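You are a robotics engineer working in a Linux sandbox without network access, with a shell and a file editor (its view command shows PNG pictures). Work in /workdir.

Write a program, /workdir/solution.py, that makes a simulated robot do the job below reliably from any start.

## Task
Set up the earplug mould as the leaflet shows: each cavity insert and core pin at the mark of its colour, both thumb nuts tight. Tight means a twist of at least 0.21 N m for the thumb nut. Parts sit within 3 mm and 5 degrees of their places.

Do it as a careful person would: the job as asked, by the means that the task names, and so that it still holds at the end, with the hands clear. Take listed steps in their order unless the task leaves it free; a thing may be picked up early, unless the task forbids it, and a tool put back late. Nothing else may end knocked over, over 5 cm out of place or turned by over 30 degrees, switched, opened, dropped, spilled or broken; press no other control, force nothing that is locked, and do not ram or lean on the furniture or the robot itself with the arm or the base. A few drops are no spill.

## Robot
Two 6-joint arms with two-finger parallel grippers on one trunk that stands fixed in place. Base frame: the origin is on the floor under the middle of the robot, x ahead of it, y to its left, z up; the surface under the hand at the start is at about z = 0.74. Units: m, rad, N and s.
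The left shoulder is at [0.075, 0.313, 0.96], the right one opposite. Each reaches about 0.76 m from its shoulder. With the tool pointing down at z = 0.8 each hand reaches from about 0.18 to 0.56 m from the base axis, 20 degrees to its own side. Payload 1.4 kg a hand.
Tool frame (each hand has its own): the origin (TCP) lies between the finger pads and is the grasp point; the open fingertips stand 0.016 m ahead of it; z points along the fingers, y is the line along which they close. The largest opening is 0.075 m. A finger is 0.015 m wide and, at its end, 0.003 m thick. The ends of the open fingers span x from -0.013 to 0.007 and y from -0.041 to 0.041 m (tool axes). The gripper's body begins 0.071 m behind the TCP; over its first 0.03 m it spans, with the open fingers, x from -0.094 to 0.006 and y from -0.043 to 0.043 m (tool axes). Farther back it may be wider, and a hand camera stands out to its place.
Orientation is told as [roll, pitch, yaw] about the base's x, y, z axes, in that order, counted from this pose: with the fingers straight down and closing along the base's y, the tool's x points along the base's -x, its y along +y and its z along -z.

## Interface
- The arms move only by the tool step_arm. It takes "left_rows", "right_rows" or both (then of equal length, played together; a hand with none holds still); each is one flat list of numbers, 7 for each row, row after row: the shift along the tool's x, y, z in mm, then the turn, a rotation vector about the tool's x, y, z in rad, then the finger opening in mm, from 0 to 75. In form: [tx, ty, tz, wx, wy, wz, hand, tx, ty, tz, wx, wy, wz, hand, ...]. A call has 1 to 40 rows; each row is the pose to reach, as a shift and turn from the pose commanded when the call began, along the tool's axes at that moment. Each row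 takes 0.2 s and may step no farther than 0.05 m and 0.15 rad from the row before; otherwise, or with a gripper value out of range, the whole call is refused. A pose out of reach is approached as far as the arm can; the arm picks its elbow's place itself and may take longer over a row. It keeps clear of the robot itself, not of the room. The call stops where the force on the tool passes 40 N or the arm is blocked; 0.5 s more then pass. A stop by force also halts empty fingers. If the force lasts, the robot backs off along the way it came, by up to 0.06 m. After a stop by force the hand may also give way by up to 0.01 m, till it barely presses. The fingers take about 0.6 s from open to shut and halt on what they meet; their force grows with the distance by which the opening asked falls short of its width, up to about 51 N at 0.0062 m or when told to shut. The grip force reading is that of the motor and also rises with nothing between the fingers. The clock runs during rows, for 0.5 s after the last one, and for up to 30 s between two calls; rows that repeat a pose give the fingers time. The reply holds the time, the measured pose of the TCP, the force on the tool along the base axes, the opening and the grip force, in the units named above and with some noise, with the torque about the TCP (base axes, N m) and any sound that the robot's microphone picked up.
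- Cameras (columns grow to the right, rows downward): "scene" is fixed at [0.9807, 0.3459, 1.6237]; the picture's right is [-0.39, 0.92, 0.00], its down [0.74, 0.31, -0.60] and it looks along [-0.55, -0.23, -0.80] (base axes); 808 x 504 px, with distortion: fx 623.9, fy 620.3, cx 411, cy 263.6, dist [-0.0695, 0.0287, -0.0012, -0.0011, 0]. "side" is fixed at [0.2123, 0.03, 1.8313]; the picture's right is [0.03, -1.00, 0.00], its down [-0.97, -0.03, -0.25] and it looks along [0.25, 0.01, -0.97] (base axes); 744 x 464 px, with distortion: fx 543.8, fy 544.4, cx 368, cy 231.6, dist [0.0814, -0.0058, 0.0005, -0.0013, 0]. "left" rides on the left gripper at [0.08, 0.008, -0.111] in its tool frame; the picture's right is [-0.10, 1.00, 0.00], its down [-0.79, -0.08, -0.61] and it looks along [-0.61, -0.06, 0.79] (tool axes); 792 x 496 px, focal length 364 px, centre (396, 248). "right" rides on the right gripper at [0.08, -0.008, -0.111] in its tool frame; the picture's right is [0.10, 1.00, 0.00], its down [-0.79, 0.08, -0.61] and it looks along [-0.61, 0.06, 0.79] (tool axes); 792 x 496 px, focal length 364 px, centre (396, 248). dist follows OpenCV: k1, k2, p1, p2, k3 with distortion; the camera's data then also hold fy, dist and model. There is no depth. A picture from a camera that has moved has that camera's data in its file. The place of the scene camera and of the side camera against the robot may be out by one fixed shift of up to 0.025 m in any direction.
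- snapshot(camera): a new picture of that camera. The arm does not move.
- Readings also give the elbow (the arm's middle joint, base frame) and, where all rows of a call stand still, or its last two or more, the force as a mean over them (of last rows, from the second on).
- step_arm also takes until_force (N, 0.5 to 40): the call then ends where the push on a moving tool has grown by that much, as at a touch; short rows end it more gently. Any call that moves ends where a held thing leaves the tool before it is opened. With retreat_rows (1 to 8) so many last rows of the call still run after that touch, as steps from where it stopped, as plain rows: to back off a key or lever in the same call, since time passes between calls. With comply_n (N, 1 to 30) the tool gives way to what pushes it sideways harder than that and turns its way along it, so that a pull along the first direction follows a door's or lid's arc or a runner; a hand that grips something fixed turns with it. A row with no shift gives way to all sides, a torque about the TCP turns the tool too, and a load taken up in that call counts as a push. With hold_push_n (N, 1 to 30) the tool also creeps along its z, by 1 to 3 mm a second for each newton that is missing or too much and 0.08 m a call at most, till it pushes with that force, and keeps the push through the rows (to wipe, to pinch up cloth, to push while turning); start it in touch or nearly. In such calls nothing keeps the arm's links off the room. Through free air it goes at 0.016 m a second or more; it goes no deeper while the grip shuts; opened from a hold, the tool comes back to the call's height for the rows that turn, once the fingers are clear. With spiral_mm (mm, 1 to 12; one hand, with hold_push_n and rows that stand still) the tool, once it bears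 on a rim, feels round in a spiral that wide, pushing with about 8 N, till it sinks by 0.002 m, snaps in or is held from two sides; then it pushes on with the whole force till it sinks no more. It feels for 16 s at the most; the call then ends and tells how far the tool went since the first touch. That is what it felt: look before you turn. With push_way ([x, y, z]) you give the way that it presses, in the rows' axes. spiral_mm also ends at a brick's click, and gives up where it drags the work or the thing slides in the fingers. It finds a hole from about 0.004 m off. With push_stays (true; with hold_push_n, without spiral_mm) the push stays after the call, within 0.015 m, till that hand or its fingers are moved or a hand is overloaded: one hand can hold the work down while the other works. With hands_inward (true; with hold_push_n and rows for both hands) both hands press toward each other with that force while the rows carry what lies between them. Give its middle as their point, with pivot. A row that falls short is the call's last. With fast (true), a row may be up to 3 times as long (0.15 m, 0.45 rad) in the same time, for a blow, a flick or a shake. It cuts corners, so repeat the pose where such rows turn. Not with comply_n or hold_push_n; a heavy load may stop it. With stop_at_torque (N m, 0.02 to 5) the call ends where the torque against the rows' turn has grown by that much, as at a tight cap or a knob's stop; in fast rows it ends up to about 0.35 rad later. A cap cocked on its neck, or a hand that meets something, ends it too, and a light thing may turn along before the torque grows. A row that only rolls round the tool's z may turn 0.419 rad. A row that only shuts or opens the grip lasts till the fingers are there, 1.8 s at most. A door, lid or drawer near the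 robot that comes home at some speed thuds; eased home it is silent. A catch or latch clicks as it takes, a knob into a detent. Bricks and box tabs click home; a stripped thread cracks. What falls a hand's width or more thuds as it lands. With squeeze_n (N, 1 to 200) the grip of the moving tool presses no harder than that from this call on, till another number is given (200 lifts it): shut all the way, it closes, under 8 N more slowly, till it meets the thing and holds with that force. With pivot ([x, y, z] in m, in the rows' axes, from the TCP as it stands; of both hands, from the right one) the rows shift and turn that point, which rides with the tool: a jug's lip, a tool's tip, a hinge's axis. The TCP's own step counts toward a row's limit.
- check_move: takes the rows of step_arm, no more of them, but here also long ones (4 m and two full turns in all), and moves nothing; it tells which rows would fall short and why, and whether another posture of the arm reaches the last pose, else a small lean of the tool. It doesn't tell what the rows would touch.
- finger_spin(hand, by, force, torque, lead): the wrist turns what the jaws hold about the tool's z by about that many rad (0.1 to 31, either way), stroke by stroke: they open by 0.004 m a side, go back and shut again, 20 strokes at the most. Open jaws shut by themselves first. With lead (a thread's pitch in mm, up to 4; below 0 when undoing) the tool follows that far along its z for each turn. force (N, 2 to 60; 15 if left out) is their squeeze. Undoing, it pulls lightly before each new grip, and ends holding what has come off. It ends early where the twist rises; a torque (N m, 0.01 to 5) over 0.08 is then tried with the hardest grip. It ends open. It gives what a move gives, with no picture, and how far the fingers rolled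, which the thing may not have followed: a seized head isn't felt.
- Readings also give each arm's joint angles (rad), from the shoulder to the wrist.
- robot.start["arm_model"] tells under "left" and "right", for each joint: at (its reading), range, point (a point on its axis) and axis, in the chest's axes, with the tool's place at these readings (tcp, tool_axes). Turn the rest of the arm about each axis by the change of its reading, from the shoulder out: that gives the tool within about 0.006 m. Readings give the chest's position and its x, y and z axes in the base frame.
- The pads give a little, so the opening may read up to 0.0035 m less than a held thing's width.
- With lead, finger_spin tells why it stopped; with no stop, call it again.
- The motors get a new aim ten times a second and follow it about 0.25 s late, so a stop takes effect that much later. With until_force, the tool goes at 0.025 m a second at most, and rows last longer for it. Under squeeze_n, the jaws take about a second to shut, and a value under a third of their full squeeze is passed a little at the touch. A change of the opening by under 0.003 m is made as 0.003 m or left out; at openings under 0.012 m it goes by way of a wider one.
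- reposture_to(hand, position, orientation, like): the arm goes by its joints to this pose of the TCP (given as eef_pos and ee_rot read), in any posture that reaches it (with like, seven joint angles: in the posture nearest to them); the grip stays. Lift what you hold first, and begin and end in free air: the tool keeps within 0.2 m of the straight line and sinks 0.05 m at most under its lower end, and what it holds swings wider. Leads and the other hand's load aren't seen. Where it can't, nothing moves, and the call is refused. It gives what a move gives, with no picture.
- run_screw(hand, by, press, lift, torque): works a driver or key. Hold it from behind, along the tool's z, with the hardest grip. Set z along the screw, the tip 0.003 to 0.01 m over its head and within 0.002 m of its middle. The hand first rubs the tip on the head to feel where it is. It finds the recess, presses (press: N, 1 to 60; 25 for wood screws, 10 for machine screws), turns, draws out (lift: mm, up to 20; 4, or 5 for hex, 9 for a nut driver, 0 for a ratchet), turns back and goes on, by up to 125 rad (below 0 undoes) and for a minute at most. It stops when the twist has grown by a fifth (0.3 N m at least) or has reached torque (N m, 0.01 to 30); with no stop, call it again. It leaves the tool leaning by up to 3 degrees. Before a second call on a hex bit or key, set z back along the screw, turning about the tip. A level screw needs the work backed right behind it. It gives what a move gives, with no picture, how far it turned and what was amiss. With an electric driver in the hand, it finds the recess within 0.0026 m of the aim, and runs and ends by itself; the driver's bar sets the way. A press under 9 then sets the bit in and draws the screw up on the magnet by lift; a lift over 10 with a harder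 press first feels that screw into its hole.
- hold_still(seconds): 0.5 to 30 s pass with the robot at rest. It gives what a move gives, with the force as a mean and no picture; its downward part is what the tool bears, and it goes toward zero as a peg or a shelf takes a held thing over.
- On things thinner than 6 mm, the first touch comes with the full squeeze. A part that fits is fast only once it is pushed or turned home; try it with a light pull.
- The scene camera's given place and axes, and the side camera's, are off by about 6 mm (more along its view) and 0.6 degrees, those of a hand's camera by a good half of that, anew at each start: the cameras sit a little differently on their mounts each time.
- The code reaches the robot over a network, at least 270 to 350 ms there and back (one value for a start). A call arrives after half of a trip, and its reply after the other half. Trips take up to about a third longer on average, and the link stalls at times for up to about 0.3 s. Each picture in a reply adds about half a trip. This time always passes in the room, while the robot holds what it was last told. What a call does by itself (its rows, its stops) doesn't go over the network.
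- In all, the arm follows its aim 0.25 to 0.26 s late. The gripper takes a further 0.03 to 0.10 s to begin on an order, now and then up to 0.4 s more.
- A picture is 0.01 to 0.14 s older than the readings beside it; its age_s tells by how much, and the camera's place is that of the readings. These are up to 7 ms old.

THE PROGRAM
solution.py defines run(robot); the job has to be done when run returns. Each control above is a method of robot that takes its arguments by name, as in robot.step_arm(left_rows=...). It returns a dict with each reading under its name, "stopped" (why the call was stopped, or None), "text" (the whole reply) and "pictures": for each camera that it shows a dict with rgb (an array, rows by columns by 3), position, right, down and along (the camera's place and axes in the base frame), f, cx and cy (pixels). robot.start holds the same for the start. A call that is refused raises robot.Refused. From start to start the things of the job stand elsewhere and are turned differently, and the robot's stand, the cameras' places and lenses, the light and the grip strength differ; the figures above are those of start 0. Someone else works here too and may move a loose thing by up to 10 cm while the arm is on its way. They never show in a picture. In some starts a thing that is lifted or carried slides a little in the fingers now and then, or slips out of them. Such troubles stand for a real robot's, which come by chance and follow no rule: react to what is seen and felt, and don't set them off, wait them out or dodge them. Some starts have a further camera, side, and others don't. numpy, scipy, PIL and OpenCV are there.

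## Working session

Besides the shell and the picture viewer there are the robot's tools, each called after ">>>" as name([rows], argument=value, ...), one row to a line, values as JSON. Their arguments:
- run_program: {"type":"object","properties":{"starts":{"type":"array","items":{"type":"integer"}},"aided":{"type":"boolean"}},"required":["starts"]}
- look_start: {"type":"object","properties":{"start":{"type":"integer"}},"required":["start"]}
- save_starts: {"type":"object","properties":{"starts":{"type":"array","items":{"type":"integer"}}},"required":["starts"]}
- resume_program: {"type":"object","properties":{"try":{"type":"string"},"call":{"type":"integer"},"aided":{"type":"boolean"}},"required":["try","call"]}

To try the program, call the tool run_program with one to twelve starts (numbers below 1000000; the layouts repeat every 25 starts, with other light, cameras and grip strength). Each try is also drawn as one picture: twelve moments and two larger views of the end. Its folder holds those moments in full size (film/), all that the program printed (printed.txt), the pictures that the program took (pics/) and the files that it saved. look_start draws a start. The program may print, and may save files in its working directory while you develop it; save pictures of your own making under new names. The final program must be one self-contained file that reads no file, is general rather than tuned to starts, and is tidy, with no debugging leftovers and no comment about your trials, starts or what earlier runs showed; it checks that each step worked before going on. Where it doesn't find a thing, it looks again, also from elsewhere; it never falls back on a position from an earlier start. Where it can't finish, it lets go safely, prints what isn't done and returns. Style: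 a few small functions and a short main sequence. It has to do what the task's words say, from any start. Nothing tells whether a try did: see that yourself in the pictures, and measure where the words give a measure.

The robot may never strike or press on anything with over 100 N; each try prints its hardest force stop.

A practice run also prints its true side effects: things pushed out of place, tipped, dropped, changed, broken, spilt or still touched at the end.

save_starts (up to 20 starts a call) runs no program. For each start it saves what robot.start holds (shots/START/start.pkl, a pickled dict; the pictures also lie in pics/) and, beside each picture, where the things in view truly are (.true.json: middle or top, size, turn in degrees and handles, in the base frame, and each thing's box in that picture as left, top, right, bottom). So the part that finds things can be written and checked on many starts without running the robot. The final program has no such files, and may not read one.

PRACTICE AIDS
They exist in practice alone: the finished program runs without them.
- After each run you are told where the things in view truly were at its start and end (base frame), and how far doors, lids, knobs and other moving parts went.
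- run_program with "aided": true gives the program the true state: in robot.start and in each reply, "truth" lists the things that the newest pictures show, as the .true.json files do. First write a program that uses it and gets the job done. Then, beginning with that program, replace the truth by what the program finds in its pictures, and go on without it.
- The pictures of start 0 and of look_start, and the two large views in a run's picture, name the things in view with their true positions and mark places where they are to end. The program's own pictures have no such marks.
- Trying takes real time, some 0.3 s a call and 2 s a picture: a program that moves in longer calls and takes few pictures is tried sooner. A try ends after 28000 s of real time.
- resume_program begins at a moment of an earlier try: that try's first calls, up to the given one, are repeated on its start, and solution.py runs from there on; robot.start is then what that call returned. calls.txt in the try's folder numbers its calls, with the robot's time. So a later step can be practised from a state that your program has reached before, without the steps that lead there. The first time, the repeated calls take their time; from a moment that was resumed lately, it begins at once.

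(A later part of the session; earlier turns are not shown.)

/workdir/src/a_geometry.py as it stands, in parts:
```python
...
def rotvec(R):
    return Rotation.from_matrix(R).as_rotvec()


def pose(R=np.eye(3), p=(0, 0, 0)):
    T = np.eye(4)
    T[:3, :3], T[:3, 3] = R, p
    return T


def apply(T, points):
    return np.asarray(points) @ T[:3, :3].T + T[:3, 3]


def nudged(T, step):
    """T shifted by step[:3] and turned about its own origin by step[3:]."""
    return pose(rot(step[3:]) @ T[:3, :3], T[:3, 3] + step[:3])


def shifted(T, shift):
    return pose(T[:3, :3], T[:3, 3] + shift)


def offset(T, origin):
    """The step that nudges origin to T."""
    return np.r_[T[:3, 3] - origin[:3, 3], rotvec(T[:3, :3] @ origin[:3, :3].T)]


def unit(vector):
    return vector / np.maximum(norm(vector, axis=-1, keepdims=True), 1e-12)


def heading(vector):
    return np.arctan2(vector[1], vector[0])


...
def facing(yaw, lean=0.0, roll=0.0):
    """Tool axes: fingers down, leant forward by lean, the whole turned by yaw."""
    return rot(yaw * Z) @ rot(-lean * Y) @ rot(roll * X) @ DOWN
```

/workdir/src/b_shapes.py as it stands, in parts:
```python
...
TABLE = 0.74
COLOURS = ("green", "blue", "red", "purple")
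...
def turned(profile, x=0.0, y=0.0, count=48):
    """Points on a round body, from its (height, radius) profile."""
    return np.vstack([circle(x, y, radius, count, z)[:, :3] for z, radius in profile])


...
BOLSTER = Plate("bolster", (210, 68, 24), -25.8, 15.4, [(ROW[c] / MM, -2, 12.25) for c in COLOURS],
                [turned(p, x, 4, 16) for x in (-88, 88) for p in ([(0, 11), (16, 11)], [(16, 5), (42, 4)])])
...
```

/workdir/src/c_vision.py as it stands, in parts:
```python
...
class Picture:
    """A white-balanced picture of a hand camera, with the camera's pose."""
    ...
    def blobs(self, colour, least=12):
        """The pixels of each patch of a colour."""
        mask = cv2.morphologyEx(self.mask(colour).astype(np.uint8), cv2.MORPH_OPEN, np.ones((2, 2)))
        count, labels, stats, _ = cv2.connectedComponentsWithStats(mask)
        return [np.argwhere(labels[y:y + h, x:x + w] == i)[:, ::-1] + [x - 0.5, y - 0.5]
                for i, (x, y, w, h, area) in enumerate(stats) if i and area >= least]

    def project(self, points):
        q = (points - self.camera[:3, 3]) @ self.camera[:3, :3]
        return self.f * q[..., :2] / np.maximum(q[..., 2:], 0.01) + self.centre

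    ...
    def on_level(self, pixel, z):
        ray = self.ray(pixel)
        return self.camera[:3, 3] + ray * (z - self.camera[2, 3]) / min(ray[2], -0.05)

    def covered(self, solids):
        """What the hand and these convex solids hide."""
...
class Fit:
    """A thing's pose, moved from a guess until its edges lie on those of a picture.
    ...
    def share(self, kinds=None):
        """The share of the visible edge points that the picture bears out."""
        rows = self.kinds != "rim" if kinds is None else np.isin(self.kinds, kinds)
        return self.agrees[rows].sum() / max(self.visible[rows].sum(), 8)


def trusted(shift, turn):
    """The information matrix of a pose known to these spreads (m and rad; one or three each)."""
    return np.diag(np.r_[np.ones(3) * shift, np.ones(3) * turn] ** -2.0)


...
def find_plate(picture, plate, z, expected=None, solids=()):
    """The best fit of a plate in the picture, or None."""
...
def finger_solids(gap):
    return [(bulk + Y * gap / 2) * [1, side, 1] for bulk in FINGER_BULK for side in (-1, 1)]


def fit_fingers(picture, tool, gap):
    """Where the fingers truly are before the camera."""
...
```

```bash
cd /workdir
cat >> src/b_shapes.py <<'E'


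class Round:
    """A round part; its origin is the middle of its foot and its z runs up its axis.

    shape is the (height, radius) profile of its coloured, convex piece, whole that of all
    of it; rest is the height of its foot on its tray; grip is the height at which the
    fingertips take it, and width how wide it is there.
    """

    def __init__(self, name, colour, shape, whole, rest, grip):
        self.name, self.colour = name, colour
        self.shape, self.body = turned(shape), turned(whole, count=16)
        self.middle = Z * (shape[0][0] + shape[-1][0]) / 2 * MM
        self.height, self.width = whole[-1][0] * MM, 2 * max(r for _, r in shape) * MM
        self.rest, self.grip = TABLE + rest * MM, grip * MM


INSERTS = {c: Round(c + " insert", c, [(0, 11.2), (0.8, 12), (27.2, 12), (28, 11.2)], [(0, 12), (28, 12)], 4, 15)
           for c in COLOURS}
PINS = {c: Round(c + " pin", c, [(23, 7), (35, 7), (36, 6)], [(0, 4), (22, 8), (36, 7)], 6, 25) for c in COLOURS}
NUT = Round("thumb nut", "brass", [(6, 13.5), (6.5, 14), (15.5, 14), (16, 13.5)], [(0, 9), (6, 14), (16, 14)], 4, 4)
NOZZLE = Round("nozzle", "orange", [(10, 6), (20, 10), (29, 10)], [(0, 4), (20, 10), (29, 10)], 6, 18)
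E
cat >> src/c_vision.py <<'E'


def fit_round(picture, part, guess, trust, solids=(), reaches=(8, 5, 3, 2, 2)):
    def edges(T):
        points = apply(T, part.shape)
        pixels = picture.project(points)
        ring = cv2.convexHull(pixels.astype(np.float32), clockwise=True, returnPoints=False)[:, 0]
        ring = np.r_[ring, ring[0]]
        run = np.r_[0, np.cumsum(norm(np.diff(pixels[ring], axis=0), axis=1))]
        at = (np.arange(60) + 0.5) / 60 * run[-1]

        def outline(where):
            return np.stack([np.interp(where, run, points[ring, k], period=run[-1]) for k in range(3)], axis=1)

        return outline(at), unit(outline(at + 1) - outline(at - 1)), np.full(len(at), part.colour)

    return Fit(picture, guess, trust, edges, picture.covered(solids), reaches)


def round_guess(picture, part, blob, R, z):
    """The pose, turned by R and with its foot at height z, at which a part would cover a patch."""
    middle = R @ part.middle
    centre = (blob.min(axis=0) + blob.max(axis=0)) / 2
    T = pose(R, picture.on_level(centre, z + middle[2]) - middle)
    outline = cv2.convexHull(picture.project(apply(T, part.shape)).astype(np.float32))
    return T, cv2.contourArea(cv2.convexHull(blob.astype(np.float32))) / max(cv2.contourArea(outline), 1)
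E
cat > src/d_arm.py <<'E'


# ---------------------------------------------------------------- arms

JOINTS = [0, 1, 3, 4, 5, 6]
STIFFNESS = np.array([80, 80, 80, 10, 10, 10.0])  # N m per rad
PLAY = np.array([3.2, 1.0, 0.7, 0.7, 1.8, 0.8]) * 1e-3
LAG = np.array([[-12, -29, -21, -14, -16, -14], [12, 21, 15, 14, 16, 14]]) * 1e-3  # friction, down and up
MARGIN = np.array([0.1, 0.1, 0.3, 0.08, 0.2, 0.08])
OPEN = 0.075
ROW_WEIGHT = np.array([1, 1, 1, 0.2, 0.2, 0.2])


class Arm:
    """One arm: its kinematics as the camera corrects them, and moves that allow for friction."""

    def __init__(self, robot, side):
        self.robot, self.side, self.sign = robot, side, 1 if side == "left" else -1
        model, chest = robot.start["arm_model"][side], np.array(robot.start["chest position"])
        self.zero = np.array(model["at"])[JOINTS]
        self.low, self.high = np.array(model["range"])[JOINTS].T
        self.points = np.array(model["point"])[JOINTS] + chest
        self.axes = unit(np.array(model["axis"])[JOINTS])
        axes = Rotation.from_matrix(np.array(model["tool_axes"]).T).as_matrix()
        self.tool = pose(axes, model["tcp"] + chest)
        # joint offsets, joint sag, tool offset, table height, and x, y and yaw of the plate in view
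        self.errors = np.r_[np.zeros(6), 0, 0.03, 0, 0.1, 0.1, 0, np.zeros(10)]
        self.doubt = np.diag(np.r_[0.01, 0.02, 0.02, 0.04, 0.03, 0.05, 0, 0.02, 0.04, 0.1, 0.1, 0,
                                   [1.5 * MM] * 3, [0.4 * DEG] * 3, 4 * MM, 1, 1, 1] ** 2)
        self.q, self.gap, self.lag, self.load = self.zero.copy(), OPEN, LAG.copy(), 0.0
        self.take(robot.start)
        self.command = self.chain(self.zero)[0]
        self.mount = inv(self.command) @ camera_pose(robot.start["pictures"][side])

    def chain(self, q):
        """The tool's pose by the nominal model, with each joint's point and axis."""
        T, points, axes = np.eye(4), [], []
        for point, axis, turn in zip(self.points, self.axes, q - self.zero):
            points.append(apply(T, point))
            axes.append(T[:3, :3] @ axis)
            R = rot(axis * turn)
            T = T @ pose(R, point - R @ point)
        return T @ self.tool, np.array(points), np.array(axes)

    def jacobian(self, q, at=None):
        T, points, axes = self.chain(q)
        return np.c_[np.cross(axes, (T[:3, 3] if at is None else at) - points), axes].T

    def levers(self, q):
        return -self.jacobian(q, apply(self.chain(q)[0], (-0.044, 0, -0.11)))[2]

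    def place(self, q):
        """The tool's true pose at these joint angles."""
        e = self.errors
        T = self.chain(q + e[:6] + e[6:12] * self.levers(q))[0] @ pose(rot(e[15:18]), e[12:15])
        return shifted(T, e[18] * Z)

    @property
    def T(self):
        return self.place(self.q)

    def solve(self, T, q=None, rounds=25):
        """Joint angles that put the tool at T, or None."""
        q = self.q if q is None else q
        for _ in range(rounds):
            miss = offset(T, self.place(q)) * ROW_WEIGHT
            if norm(miss) < 5e-5:
                return q
            J = self.jacobian(q) * ROW_WEIGHT[:, None]
            step = np.linalg.solve(J.T @ J + 2e-5 * np.eye(6), J.T @ miss)
            q = np.clip(q + step / max(1, np.abs(step).max() / 0.5), self.low + MARGIN, self.high - MARGIN)
        return None

    def take(self, reply):
        """Take over the readings of a reply."""
        self.reply = reply
        q = np.array(reply[self.side + "_joint angles"])[JOINTS]
        read = pose(Rotation.from_euler("xyz", reply[self.side + "_ee_rot"]).as_matrix() @ DOWN,
                    reply[self.side + "_eef_pos"])
        weight = np.array([4, 4, 4, 1, 1, 1]) / 4e-4
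        J = self.jacobian(q) * weight[:, None]
        q += np.linalg.solve(J.T @ J + np.eye(6) / 5e-4 ** 2, J.T @ (offset(read, self.chain(q)[0]) * weight))
        self.q = np.clip(self.q, q - PLAY, q + PLAY)
        self.opening = reply[self.side + "_finger_gap"]

    def send(self, aims, **options):
        """Play rows of joint aims."""
        poses = [self.command]
        for aim in aims:
            T = self.chain(np.clip(aim, self.low + 0.01, self.high - 0.01))[0]
            last, step = poses[-1], offset(T, poses[-1])
            count = int(max(norm(step[:3]) / 0.045, norm(step[3:]) / 0.14)) + 1
            poses += [nudged(last, step * (i + 1) / count) for i in range(count)]
        for first in range(1, len(poses), 40):
            part = poses[first:first + 40]
            rows = [inv(self.command) @ T for T in part]
            flat = [float(v) for D in rows for v in (*D[:3, 3] / MM, *rotvec(D[:3, :3]), self.gap / MM)]
            self.take(self.robot.step_arm(**{self.side + "_rows": flat}, **options))
            self.command = part[-1]
            if self.reply["stopped"]:
                print("stopped", self.reply["stopped"])
                return False
        return True

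    def aims(self, path, force=(0, 0, 0)):
        """The aims that draw the joints along a path against friction, with a force to spare."""
        aims, at, way = [], self.q.copy(), np.zeros(6)
        for q in path:
            moves = np.abs(q - at) > 1.5e-3
            way, at = np.where(moves, np.sign(q - at), way), np.where(moves, q, at)
            lag = np.where(way > 0, self.lag[1], np.where(way < 0, self.lag[0], self.lag.mean(axis=0)))
            aims.append(q + lag + self.jacobian(q)[:3].T @ (np.array(force) + self.load * Z) / STIFFNESS)
        return aims, way

    def path(self, T, pace, start=None):
        """Joint angles along the straight way to T, pace metres to a row; None if out of reach."""
        q = self.q if start is None else start
        origin = self.place(q)
        step = offset(T, origin)
        count = int(max(norm(step[:3]), norm(step[3:]) * 0.2) / pace) + 1
        path = []
        for i in range(count):
            q = self.solve(nudged(origin, step * (i + 1) / count), q)
            if q is None:
                return None
            path.append(q)
        return path

    def follow(self, path, force=(0, 0, 0), free=True, rest=3):
        aims, way = self.aims(path, force)
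        before = self.q
        if self.send(aims + aims[-1:] * rest) and free:
            for j in np.flatnonzero(way * (self.q - before) > 5e-3):
                self.lag[int(way[j] > 0), j] += 0.3 * np.clip(path[-1][j] - self.q[j], -0.015, 0.015)

    def move(self, T, pace=0.008, **options):
        path = self.path(T, pace)
        if path is None:
            raise Stuck("a pose is out of reach")
        self.follow(path, **options)

    def settle(self, T, within=0.7 * MM, tries=4):
        for _ in range(tries):
            self.move(T)
            if norm(offset(T, self.T) * ROW_WEIGHT / [1, 1, 2, 4, 4, 4]) < within:
                break

    def grip(self, gap, squeeze=None):
        self.gap = gap
        flat = [0.0] * 6 + [gap / MM]
        options = {} if squeeze is None else {"squeeze_n": squeeze}
        self.take(self.robot.step_arm(**{self.side + "_rows": flat * 4}, **options))

    def look(self):
        picture = Picture(self.robot.snapshot(camera=self.side)["pictures"][self.side], self.T @ self.mount)
        picture.hidden = picture.covered([apply(self.T, solid) for solid in finger_solids(self.opening)])
        return picture

    def find_fingers(self):
        """Correct the camera's place on the hand by the fingers in its picture."""
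        fit = fit_fingers(self.look(), self.T, self.opening)
        if fit.share() > 0.8:
            self.mount = inv(fit.T) @ self.T @ self.mount
        return fit.share() > 0.8

    def forget_plate(self):
        self.doubt[19:], self.doubt[:, 19:] = 0, 0
        self.doubt[19:, 19:] = np.eye(3)

    def learn(self, fit, z):
        """Correct the kinematics by the sight of a plate that lies level with its top at z."""
        seen = inv(self.T) @ fit.T
        if self.doubt[19, 19] > 0.5:
            self.errors[19:] = [*fit.T[:2, 3], heading(fit.T[:3, 0])]
        noise = inv(fit.sharpness + trusted(0.1, 1)) * 2 + inv(trusted(0.6 * MM, 0.25 * DEG))
        before = self.errors.copy()
        for _ in range(2):
            T = self.T
            plate = T @ seen
            miss = offset(pose(rot(self.errors[21] * Z), [*self.errors[19:21], z]), plate)
            J = self.jacobian(self.q, plate[:3, 3])
            H = np.zeros((6, 22))
            H[:, :6], H[:, 6:12] = J, J * self.levers(self.q)
            H[:3, 12:15], H[3:, 15:18] = T[:3, :3], T[:3, :3]
            H[:3, 15:18] = np.cross(T[:3, :3].T, plate[:3, 3] - T[:3, 3]).T
            H[2, 18], H[0, 19], H[1, 20], H[5, 21] = 1, -1, -1, -1
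            miss += H @ (self.errors - before)
            spread = H @ self.doubt @ H.T + noise
            surprise = miss @ np.linalg.solve(spread, miss)
            if surprise > 40:
                self.errors = before
                self.forget_plate()
                return plate
            gain = self.doubt @ H.T @ inv(spread)
            self.errors = before + gain @ miss
        self.doubt = self.doubt - gain @ spread @ gain.T
        return self.T @ seen


class Stuck(Exception):
    """A step that cannot be carried out."""


def camera_pose(data):
    axes = Rotation.from_matrix(np.array([data["right"], data["down"], data["along"]]).T)
    return pose(axes.as_matrix(), data["position"])
E
cat > dev/build.sh <<'E'
#!/bin/bash
# build.sh [experiment.py]
cd /workdir
cat src/*.py > solution.py
if [ -n "$1" ]; then cat dev/devtools.py "$1" >> solution.py; fi
python3 -c "import ast;ast.parse(open('/workdir/solution.py').read())"
E
chmod +x dev/build.sh
cat > dev/devtools.py <<'E'


# ---- development only
import pickle, time
np.set_printoptions(precision=2, suppress=True, linewidth=170)
U6 = np.r_[[1000] * 3, [57.3] * 3]
SHOTS = []
_look = Arm.look
def look_logged(self):
    p = _look(self)
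    p.info = dict(side=self.side, T=self.T, camera=p.camera, opening=self.opening, time=self.reply["time"], q=self.q, n=len(SHOTS))
    SHOTS.append(p.info)
    return p
Arm.look = look_logged
def save():
    pickle.dump(SHOTS, open('shots.pkl', 'wb'))
def truth(arm, name):
    return [(t['centre'], t['yaw'], t['tilt']) for t in arm.robot.snapshot(camera='side').get('truth', []) if t['name'] == name]
E
mkdir -p exp; cat > exp/e1.py <<'E'
def find_round(arm, pic, part, near=None):
    best=None
    for blob in pic.blobs(part.colour,40):
        T,size=round_guess(pic,part,blob,np.eye(3),part.rest)
        if not(.6<size<1.5) or T[0,3]>.65 or (near is not None and norm(T[:2,3]-near[:2])>.03): continue
        f=fit_round(pic,part,T,trusted(np.array([.01,.01,.002]),.5*DEG))
        if best is None or f.share()>best.share(): best=f
    return best
def run(robot):
    try:
        tr=robot.start['truth']
        for side,parts in (('left',[(INSERTS['green'],(.457,.294),10),(PINS['blue'],(.53,.271),15)]),('right',[(NUT,(.468,-.083),0),(NOZZLE,(.466,-.143),10)])):
            A=Arm(robot,side);s=A.sign
            for p,yaw,lean in [((.36,.25*s,.97),0,5),((.38,.12*s,.92),-25*s,5),((.43,.08+.04*s,.88),-45*s,0),((.44,.08+.02*s,.89),0,15)]:
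                A.move(pose(facing(yaw*DEG,lean*DEG),p),.03)
                if p[2]>.96: print('fingers',A.find_fingers(),A.mount[:3,3]*1000)
                f=find_plate(A.look(),BOLSTER,TABLE+.024)
                if f: T0=f.T;T=A.learn(f,TABLE+.024);print(T0[:3,3]*1000,T[:3,3]*1000,rotvec(rot(-heading(T[:3,0])*Z)@T[:3,:3])/DEG,heading(T[:3,0])/DEG)
            print(A.errors[:19]*1000)
            for part,xy,lean in parts:
                R=facing(heading(np.r_[xy,0]-A.points[0]),lean*DEG);at=np.r_[xy,part.rest]
                A.gap=part.width+.018
                for h in (.06,.02,0):
                    goal=pose(R,at+Z*(part.grip+h)-R[:,2]*.016)
                    A.move(goal,.03 if h>.05 else .005)
                    e0=offset(A.T,goal)*U6
                    f=find_round(A,A.look(),part,at)
                    if f: at=f.T[:3,3];print(part.name,h,e0,at*1000,round(f.share(),2))
                A.settle(pose(R,at+Z*part.grip-R[:,2]*.016));T=A.T
                A.grip(0);print('gap',A.opening,offset(A.T,T)*U6);A.look()
                A.move(shifted(T,Z*.04),.004);A.look()
                A.move(pose(facing(heading(np.r_[xy,0]-A.points[0]),45*DEG),T[:3,3]+Z*.1-X*.1),.02);A.look()
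                A.move(shifted(T,Z*.04),.02);A.settle(shifted(T,Z*.027));A.move(T,.003,free=False);print('back',offset(A.T,T)*U6)
                A.grip(part.width+.014);A.move(shifted(T,Z*.07),.005)
            print(A.lag*1000)
            A.gap=OPEN;A.move(pose(facing(0),(.28,.36*s,.95)),.03)
    finally: save()
E
dev/build.sh exp/e1.py
```

```text
(no output)
```

>>> run_program(starts=[0], aided=true)

```text
start 0: the program crashed; ended at 99 s after 54 calls; force stops 0; side effects: none; picture: runs/008_start0/film.png
truly, at the start (base frame, m): mould bolster middle [0.492, 0.081, 0.773], turned -145.0 degrees; cavity insert middle [0.457, 0.294, 0.758], turned -96.0 degrees; core pin middle [0.575, 0.267, 0.764], turned -96.0 degrees; cavity insert middle [0.466, 0.39, 0.758], turned -96.0 degrees; core pin middle [0.53, 0.271, 0.764], turned -96.0 degrees; cavity insert middle [0.452, 0.246, 0.758], turned -96.0 degrees; core pin middle [0.583, 0.346, 0.764], turned -96.0 degrees; cavity insert middle [0.462, 0.342, 0.758], turned -96.0 degrees; core pin middle [0.538, 0.351, 0.764], turned -96.0 degrees; mould lid plate middle [0.566, -0.146, 0.761], turned -92.0 degrees; filling nozzle middle [0.466, -0.143, 0.76], turned -92.0 degrees; thumb nut middle [0.468, -0.083, 0.752], turned -92.0 degrees; thumb nut middle [0.463, -0.23, 0.752], turned -58.0 degrees; insert tray middle [0.514, 0.313, 0.754], turned -96.0 degrees; plate tray middle [0.516, -0.144, 0.748], turned -92.0 degrees
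truly, at the end (base frame, m): mould bolster middle [0.492, 0.081, 0.773], turned -145.0 degrees; cavity insert middle [0.457, 0.294, 0.758], turned -96.0 degrees; core pin middle [0.575, 0.267, 0.764], turned -96.0 degrees; cavity insert middle [0.466, 0.39, 0.758], turned -96.0 degrees; core pin middle [0.53, 0.272, 0.764], turned -97.0 degrees; cavity insert middle [0.452, 0.246, 0.758], turned -96.0 degrees; core pin middle [0.583, 0.346, 0.764], turned -96.0 degrees; cavity insert middle [0.462, 0.342, 0.758], turned -96.0 degrees; core pin middle [0.538, 0.351, 0.764], turned -96.0 degrees; mould lid plate middle [0.566, -0.146, 0.761], turned -92.0 degrees; filling nozzle middle [0.466, -0.143, 0.76], turned -92.0 degrees; thumb nut middle [0.468, -0.083, 0.752], turned -92.0 degrees; thumb nut middle [0.463, -0.23, 0.752], turned -58.0 degrees; plate tray middle [0.516, -0.144, 0.748], turned -92.0 degrees; insert tray middle [0.514, 0.313, 0.754], turned -96.0 degrees
fingers True [  79.14    8.53 -110.22]
[494.86  88.98 758.74] [501.27  88.02 763.98] [ 0.   -0.02  0.  ] -142.46494676107937
[496.85  83.19 763.2 ] [488.74  79.11 763.85] [-0.72  0.06  0.  ] -144.34680522222195
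[487.86  79.36 765.52] [489.36  77.94 764.41] [-0.26 -0.42 -0.  ] -145.17212216411286
[488.35  74.83 764.01] [489.11  73.58 764.12] [-0.2  -0.01 -0.  ] -146.14339270901368
[  1.97 -17.55  12.39 -15.06 -19.36 -55.1    0.    27.16  14.59 124.42  69.25   0.    -0.6   -1.     0.19  -2.23  -5.15   1.61   0.22]
green insert 0.06 [-0.2   3.25 -0.42 -0.04  0.08  0.31] [458.6  290.08 740.59] 0.72
green insert 0.02 [-0.65  0.7   0.43  0.05 -0.06  0.17] [458.18 291.09 741.  ] 0.6
green insert 0 [-0.31 -0.06  1.47  0.1  -0.08 -0.14] [457.67 291.02 741.35] 0.58
gap 0.0227 [-0.   -0.   -0.   -0.    0.    0.01]
back [-0.04 -0.77  1.1  -0.07 -0.12 -0.13]
blue pin 0.06 [-0.99 -0.07  1.23 -0.12 -0.19  0.1 ] [521.04 268.86 754.74] 0.87
blue pin 0.02 [ 0.48  0.42  0.88 -0.05  0.    0.22] [518.38 268.73 754.76] 0.95
blue pin 0 [ 1.22  0.25  0.03 -0.03 -0.3   0.01] [517.51 268.53 753.69] 0.87
gap 0.0 [-0.37  0.02 -0.26  0.    0.06 -0.  ]
back [-0.17 -0.08  2.38 -0.09 -0.16 -0.01]
[[-11.14 -27.95 -19.76 -12.55 -13.28 -11.92]
 [ 10.18  23.32  13.5   10.76  15.67  12.32]]
fingers True [  74.73   -5.81 -101.97]
[479.75  75.93 747.66] [513.37  78.22 764.28] [-0.03 -0.1  -0.  ] -145.74148251854947
Traceback (most recent call last):
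  File "solution.py", line 614, in run
    A.move(pose(facing(yaw*DEG,lean*DEG),p),.03)
    ~~~~~~^^^^^^^^^^^^^^^^^^^^^^^^^^^^^^^^^^^^^^
  File "solution.py", line 514, in move
    raise Stuck("a pose is out of reach")
<run_path>.Stuck: a pose is out of reach
```

```bash
cd /workdir && ls -la . src dev exp runs && cat dev/build.sh && cat src/a_geometry.py src/b_shapes.py
```

```text
.:
total 76
drwxr-xr-x 10 agent agent  4096 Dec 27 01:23 .
drwxr-xr-x 22 root  root   4096 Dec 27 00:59 ..
drwxr-xr-x  3 agent agent  4096 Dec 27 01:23 dev
drwxr-xr-x  2 agent agent  4096 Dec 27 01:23 exp
drwxr-xr-x  2 agent agent  4096 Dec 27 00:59 pics
drwxr-xr-x 10 agent agent  4096 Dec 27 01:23 runs
drwxr-xr-x 27 agent agent  4096 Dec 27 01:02 shots
-rw-r--r--  1 agent agent 28783 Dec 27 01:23 solution.py
drwxr-xr-x  2 agent agent  4096 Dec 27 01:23 src
drwxr-xr-x  3 agent agent  4096 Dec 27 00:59 start0
drwxr-xr-x  2 agent agent  4096 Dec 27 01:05 view

dev:
total 360
drwxr-xr-x  3 agent agent   4096 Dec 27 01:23 .
drwxr-xr-x 10 agent agent   4096 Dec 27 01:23 ..
-rw-r--r--  1 agent agent    762 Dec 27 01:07 Ts.pkl
drwxr-xr-x  2 agent agent   4096 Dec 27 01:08 __pycache__
-rw-r--r--  1 agent agent    620 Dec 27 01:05 an1.py
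-rw-r--r--  1 agent agent    677 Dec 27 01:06 an2.py
-rw-r--r--  1 agent agent   2387 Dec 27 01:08 base.py
-rwxr-xr-x  1 agent agent    214 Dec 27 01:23 build.sh
-rw-r--r--  1 agent agent 257710 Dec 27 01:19 cal.pkl
-rw-r--r--  1 agent agent   1578 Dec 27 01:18 cal0.py
-rw-r--r--  1 agent agent   2016 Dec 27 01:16 cal1.py
-rw-r--r--  1 agent agent   1846 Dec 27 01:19 cal2.py
-rw-r--r--  1 agent agent   1384 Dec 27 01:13 col.py
-rw-r--r--  1 agent agent    619 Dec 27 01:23 devtools.py
-rw-r--r--  1 agent agent   1375 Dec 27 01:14 fing0.py
-rw-r--r--  1 agent agent    745 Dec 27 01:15 fing1.py
-rw-r--r--  1 agent agent   1619 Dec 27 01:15 fing2.py
-rw-r--r--  1 agent agent   2957 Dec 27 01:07 fit0.py
-rw-r--r--  1 agent agent   2586 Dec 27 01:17 geo1.py
-rw-r--r--  1 agent agent   1678 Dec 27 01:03 kin.py
-rw-r--r--  1 agent agent   1214 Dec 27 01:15 lib.py
-rw-r--r--  1 agent agent   1664 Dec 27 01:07 m1.py
-rw-r--r--  1 agent agent   1514 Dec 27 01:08 m2.py
-rw-r--r--  1 agent agent   1280 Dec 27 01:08 m3.py
-rw-r--r--  1 agent agent    643 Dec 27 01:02 mont.py
-rw-r--r--  1 agent agent   1296 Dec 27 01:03 reach.py
-rw-r--r--  1 agent agent    565 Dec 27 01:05 sheet.py
-rw-r--r--  1 agent agent    698 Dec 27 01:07 zoom.py

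exp:
total 12
drwxr-xr-x  2 agent agent 4096 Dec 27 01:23 .
drwxr-xr-x 10 agent agent 4096 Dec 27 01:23 ..
-rw-r--r--  1 agent agent 2335 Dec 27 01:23 e1.py

runs:
total 40
drwxr-xr-x 10 agent agent 4096 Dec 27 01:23 .
drwxr-xr-x 10 agent agent 4096 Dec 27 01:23 ..
drwxr-xr-x  4 agent agent 4096 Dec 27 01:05 003_start0
drwxr-xr-x  4 agent agent 4096 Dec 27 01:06 004_start0
drwxr-xr-x  4 agent agent 4096 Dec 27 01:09 005_start0
drwxr-xr-x  4 agent agent 4096 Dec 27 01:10 006_start0
drwxr-xr-x  4 agent agent 4096 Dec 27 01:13 007_start20
drwxr-xr-x  4 agent agent 4096 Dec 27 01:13 007_start3
drwxr-xr-x  4 agent agent 4096 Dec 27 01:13 007_start7
drwxr-xr-x  4 agent agent 4096 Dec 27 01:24 008_start0

src:
total 44
drwxr-xr-x  2 agent agent  4096 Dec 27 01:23 .
drwxr-xr-x 10 agent agent  4096 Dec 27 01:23 ..
-rw-r--r--  1 agent agent  1724 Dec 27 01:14 a_geometry.py
-rw-r--r--  1 agent agent  4285 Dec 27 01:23 b_shapes.py
-rw-r--r--  1 agent agent 10433 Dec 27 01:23 c_vision.py
-rw-r--r--  1 agent agent  9387 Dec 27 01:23 d_arm.py
#!/bin/bash
# build.sh [experiment.py]
cd /workdir
cat src/*.py > solution.py
if [ -n "$1" ]; then cat dev/devtools.py "$1" >> solution.py; fi
python3 -c "import ast;ast.parse(open('/workdir/solution.py').read())"
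import itertools

import cv2
import numpy as np
from scipy.spatial.transform import Rotation

MM = 0.001
DEG = np.pi / 180
X, Y, Z = np.eye(3)
DOWN = np.diag([-1.0, 1.0, -1.0])
inv = np.linalg.inv
norm = np.linalg.norm


# ---------------------------------------------------------------- geometry

def rot(vector):
    return cv2.Rodrigues(np.array(vector, float))[0]


def rotvec(R):
    return Rotation.from_matrix(R).as_rotvec()


def pose(R=np.eye(3), p=(0, 0, 0)):
    T = np.eye(4)
    T[:3, :3], T[:3, 3] = R, p
    return T


def apply(T, points):
    return np.asarray(points) @ T[:3, :3].T + T[:3, 3]


def nudged(T, step):
    """T shifted by step[:3] and turned about its own origin by step[3:]."""
    return pose(rot(step[3:]) @ T[:3, :3], T[:3, 3] + step[:3])


def shifted(T, shift):
    return pose(T[:3, :3], T[:3, 3] + shift)


def offset(T, origin):
    """The step that nudges origin to T."""
    return np.r_[T[:3, 3] - origin[:3, 3], rotvec(T[:3, :3] @ origin[:3, :3].T)]


def unit(vector):
    return vector / np.maximum(norm(vector, axis=-1, keepdims=True), 1e-12)


def heading(vector):
    return np.arctan2(vector[1], vector[0])


def level(yaw):
    return np.array([np.cos(yaw), np.sin(yaw), 0.0])


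def wrap(angle):
    return (angle + np.pi) % (2 * np.pi) - np.pi


def angle_between(a, b):
    return np.arctan2(norm(np.cross(a, b)), np.dot(a, b))


def swing(a, b):
    """The shortest turn that takes direction a to direction b."""
    return rot(unit(np.cross(a, b) + 1e-9 * Y) * angle_between(a, b))


def facing(yaw, lean=0.0, roll=0.0):
    """Tool axes: fingers down, leant forward by lean, the whole turned by yaw."""
    return rot(yaw * Z) @ rot(-lean * Y) @ rot(roll * X) @ DOWN


# ---------------------------------------------------------------- shapes of the things

TABLE = 0.74
COLOURS = ("green", "blue", "red", "purple")
HUES = {"red": (-16, 10), "orange": (10, 29), "brass": (29, 66), "green": (100, 160),
        "blue": (200, 242), "purple": (250, 300)}
ROW = dict(zip(COLOURS, np.array([-48, -16, 16, 48]) * MM))


def line(a, b, count):
    """Edge points as rows of place and direction; the inside lies to their left."""
    a, b = np.array(a, float), np.array(b, float)
    t = np.linspace(0, 1, count + 2)[1:-1, None]
    return np.c_[(a + t * (b - a)) * MM, np.tile(unit(b - a), (count, 1))]


def rectangle(x, y, width, depth, counts, z=0.0):
    corners = [(x + i * width / 2, y + j * depth / 2, z) for i, j in ((-1, -1), (1, -1), (1, 1), (-1, 1))]
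    return np.vstack([line(corners[i], corners[(i + 1) % 4], counts[i % 2]) for i in range(4)])


def circle(x, y, radius, count, z=0.0):
    a = np.arange(count) * 2 * np.pi / count
    return np.c_[np.c_[x + radius * np.cos(a), y + radius * np.sin(a), z + 0 * a] * MM, -np.sin(a), np.cos(a), 0 * a]


def turned(profile, x=0.0, y=0.0, count=48):
    """Points on a round body, from its (height, radius) profile."""
    return np.vstack([circle(x, y, radius, count, z)[:, :3] for z, radius in profile])


def box(low, high):
    return np.array(list(itertools.product(*zip(low, high)))) * MM


class Plate:
    """A flat part with four colour marks; its origin is the middle of its top face."""

    def __init__(self, name, size, mark_y, mark_depth, holes, posts=()):
        self.name, self.posts = name, posts
        self.body = box((-size[0] / 2, -size[1] / 2, -size[2]), (size[0] / 2, size[1] / 2, 0))
        self.marks = {c: np.array([ROW[c], mark_y * MM, 0]) for c in COLOURS}
        groups = [(c, rectangle(ROW[c] / MM, mark_y, 24, mark_depth, (8, 5), 0.25)) for c in COLOURS]
        groups += [("hole", circle(x, y, r, 24 if r > 8 else 14)) for x, y, r in holes]
        groups += [("rim", rectangle(0, 0, size[0], size[1], (24, 8)))]
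        self.edges = np.vstack([points for _, points in groups])
        self.kinds = np.array([kind for kind, points in groups for _ in points])


STUDS = [np.array([x, 4, 0]) * MM for x in (-88, 88)]
BOLSTER = Plate("bolster", (210, 68, 24), -25.8, 15.4, [(ROW[c] / MM, -2, 12.25) for c in COLOURS],
                [turned(p, x, 4, 16) for x in (-88, 88) for p in ([(0, 11), (16, 11)], [(16, 5), (42, 4)])])
LID = Plate("lid", (200, 56, 10), -22.7, 10.2,
            [(ROW[c] / MM, -6, 4.15) for c in COLOURS] + [(0, 17, 4.1), (-88, 0, 5.25), (88, 0, 5.25)])

# A finger in tool axes, with y counted outward from its pad: its outline and its bulk.
FINGER_OUTLINE = [((-22.5, 0, -5), (-5.2, 0, 15.6), 14), ((-5.2, 0, 15.6), (3.5, 0, 15.7), 8),
                  ((5, 3.6, 16), (8, 6.1, -12), 16)]
FINGER_BULK = [np.array([(-5, 0, 16), (4, 0, 16), (5, 3.6, 16), (8, 6.1, -12), (8, 0, -12), (-28, 0, -12)]) * MM,
               np.array([(8, 6.1, -12), (8, 0, -12), (-28, 0, -12), (-60, 0, -60), (13, 0, -60), (13, 32, -60)]) * MM]


class Round:
    """A round part; its origin is the middle of its foot and its z runs up its axis.

    shape is the (height, radius) profile of its coloured, convex piece, whole that of all
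    of it; rest is the height of its foot on its tray; grip is the height at which the
    fingertips take it, and width how wide it is there.
    """

    def __init__(self, name, colour, shape, whole, rest, grip):
        self.name, self.colour = name, colour
        self.shape, self.body = turned(shape), turned(whole, count=16)
        self.middle = Z * (shape[0][0] + shape[-1][0]) / 2 * MM
        self.height, self.width = whole[-1][0] * MM, 2 * max(r for _, r in shape) * MM
        self.rest, self.grip = TABLE + rest * MM, grip * MM


INSERTS = {c: Round(c + " insert", c, [(0, 11.2), (0.8, 12), (27.2, 12), (28, 11.2)], [(0, 12), (28, 12)], 4, 15)
           for c in COLOURS}
PINS = {c: Round(c + " pin", c, [(23, 7), (35, 7), (36, 6)], [(0, 4), (22, 8), (36, 7)], 6, 25) for c in COLOURS}
NUT = Round("thumb nut", "brass", [(6, 13.5), (6.5, 14), (15.5, 14), (16, 13.5)], [(0, 9), (6, 14), (16, 14)], 4, 4)
NOZZLE = Round("nozzle", "orange", [(10, 6), (20, 10), (29, 10)], [(0, 4), (20, 10), (29, 10)], 6, 18)
```

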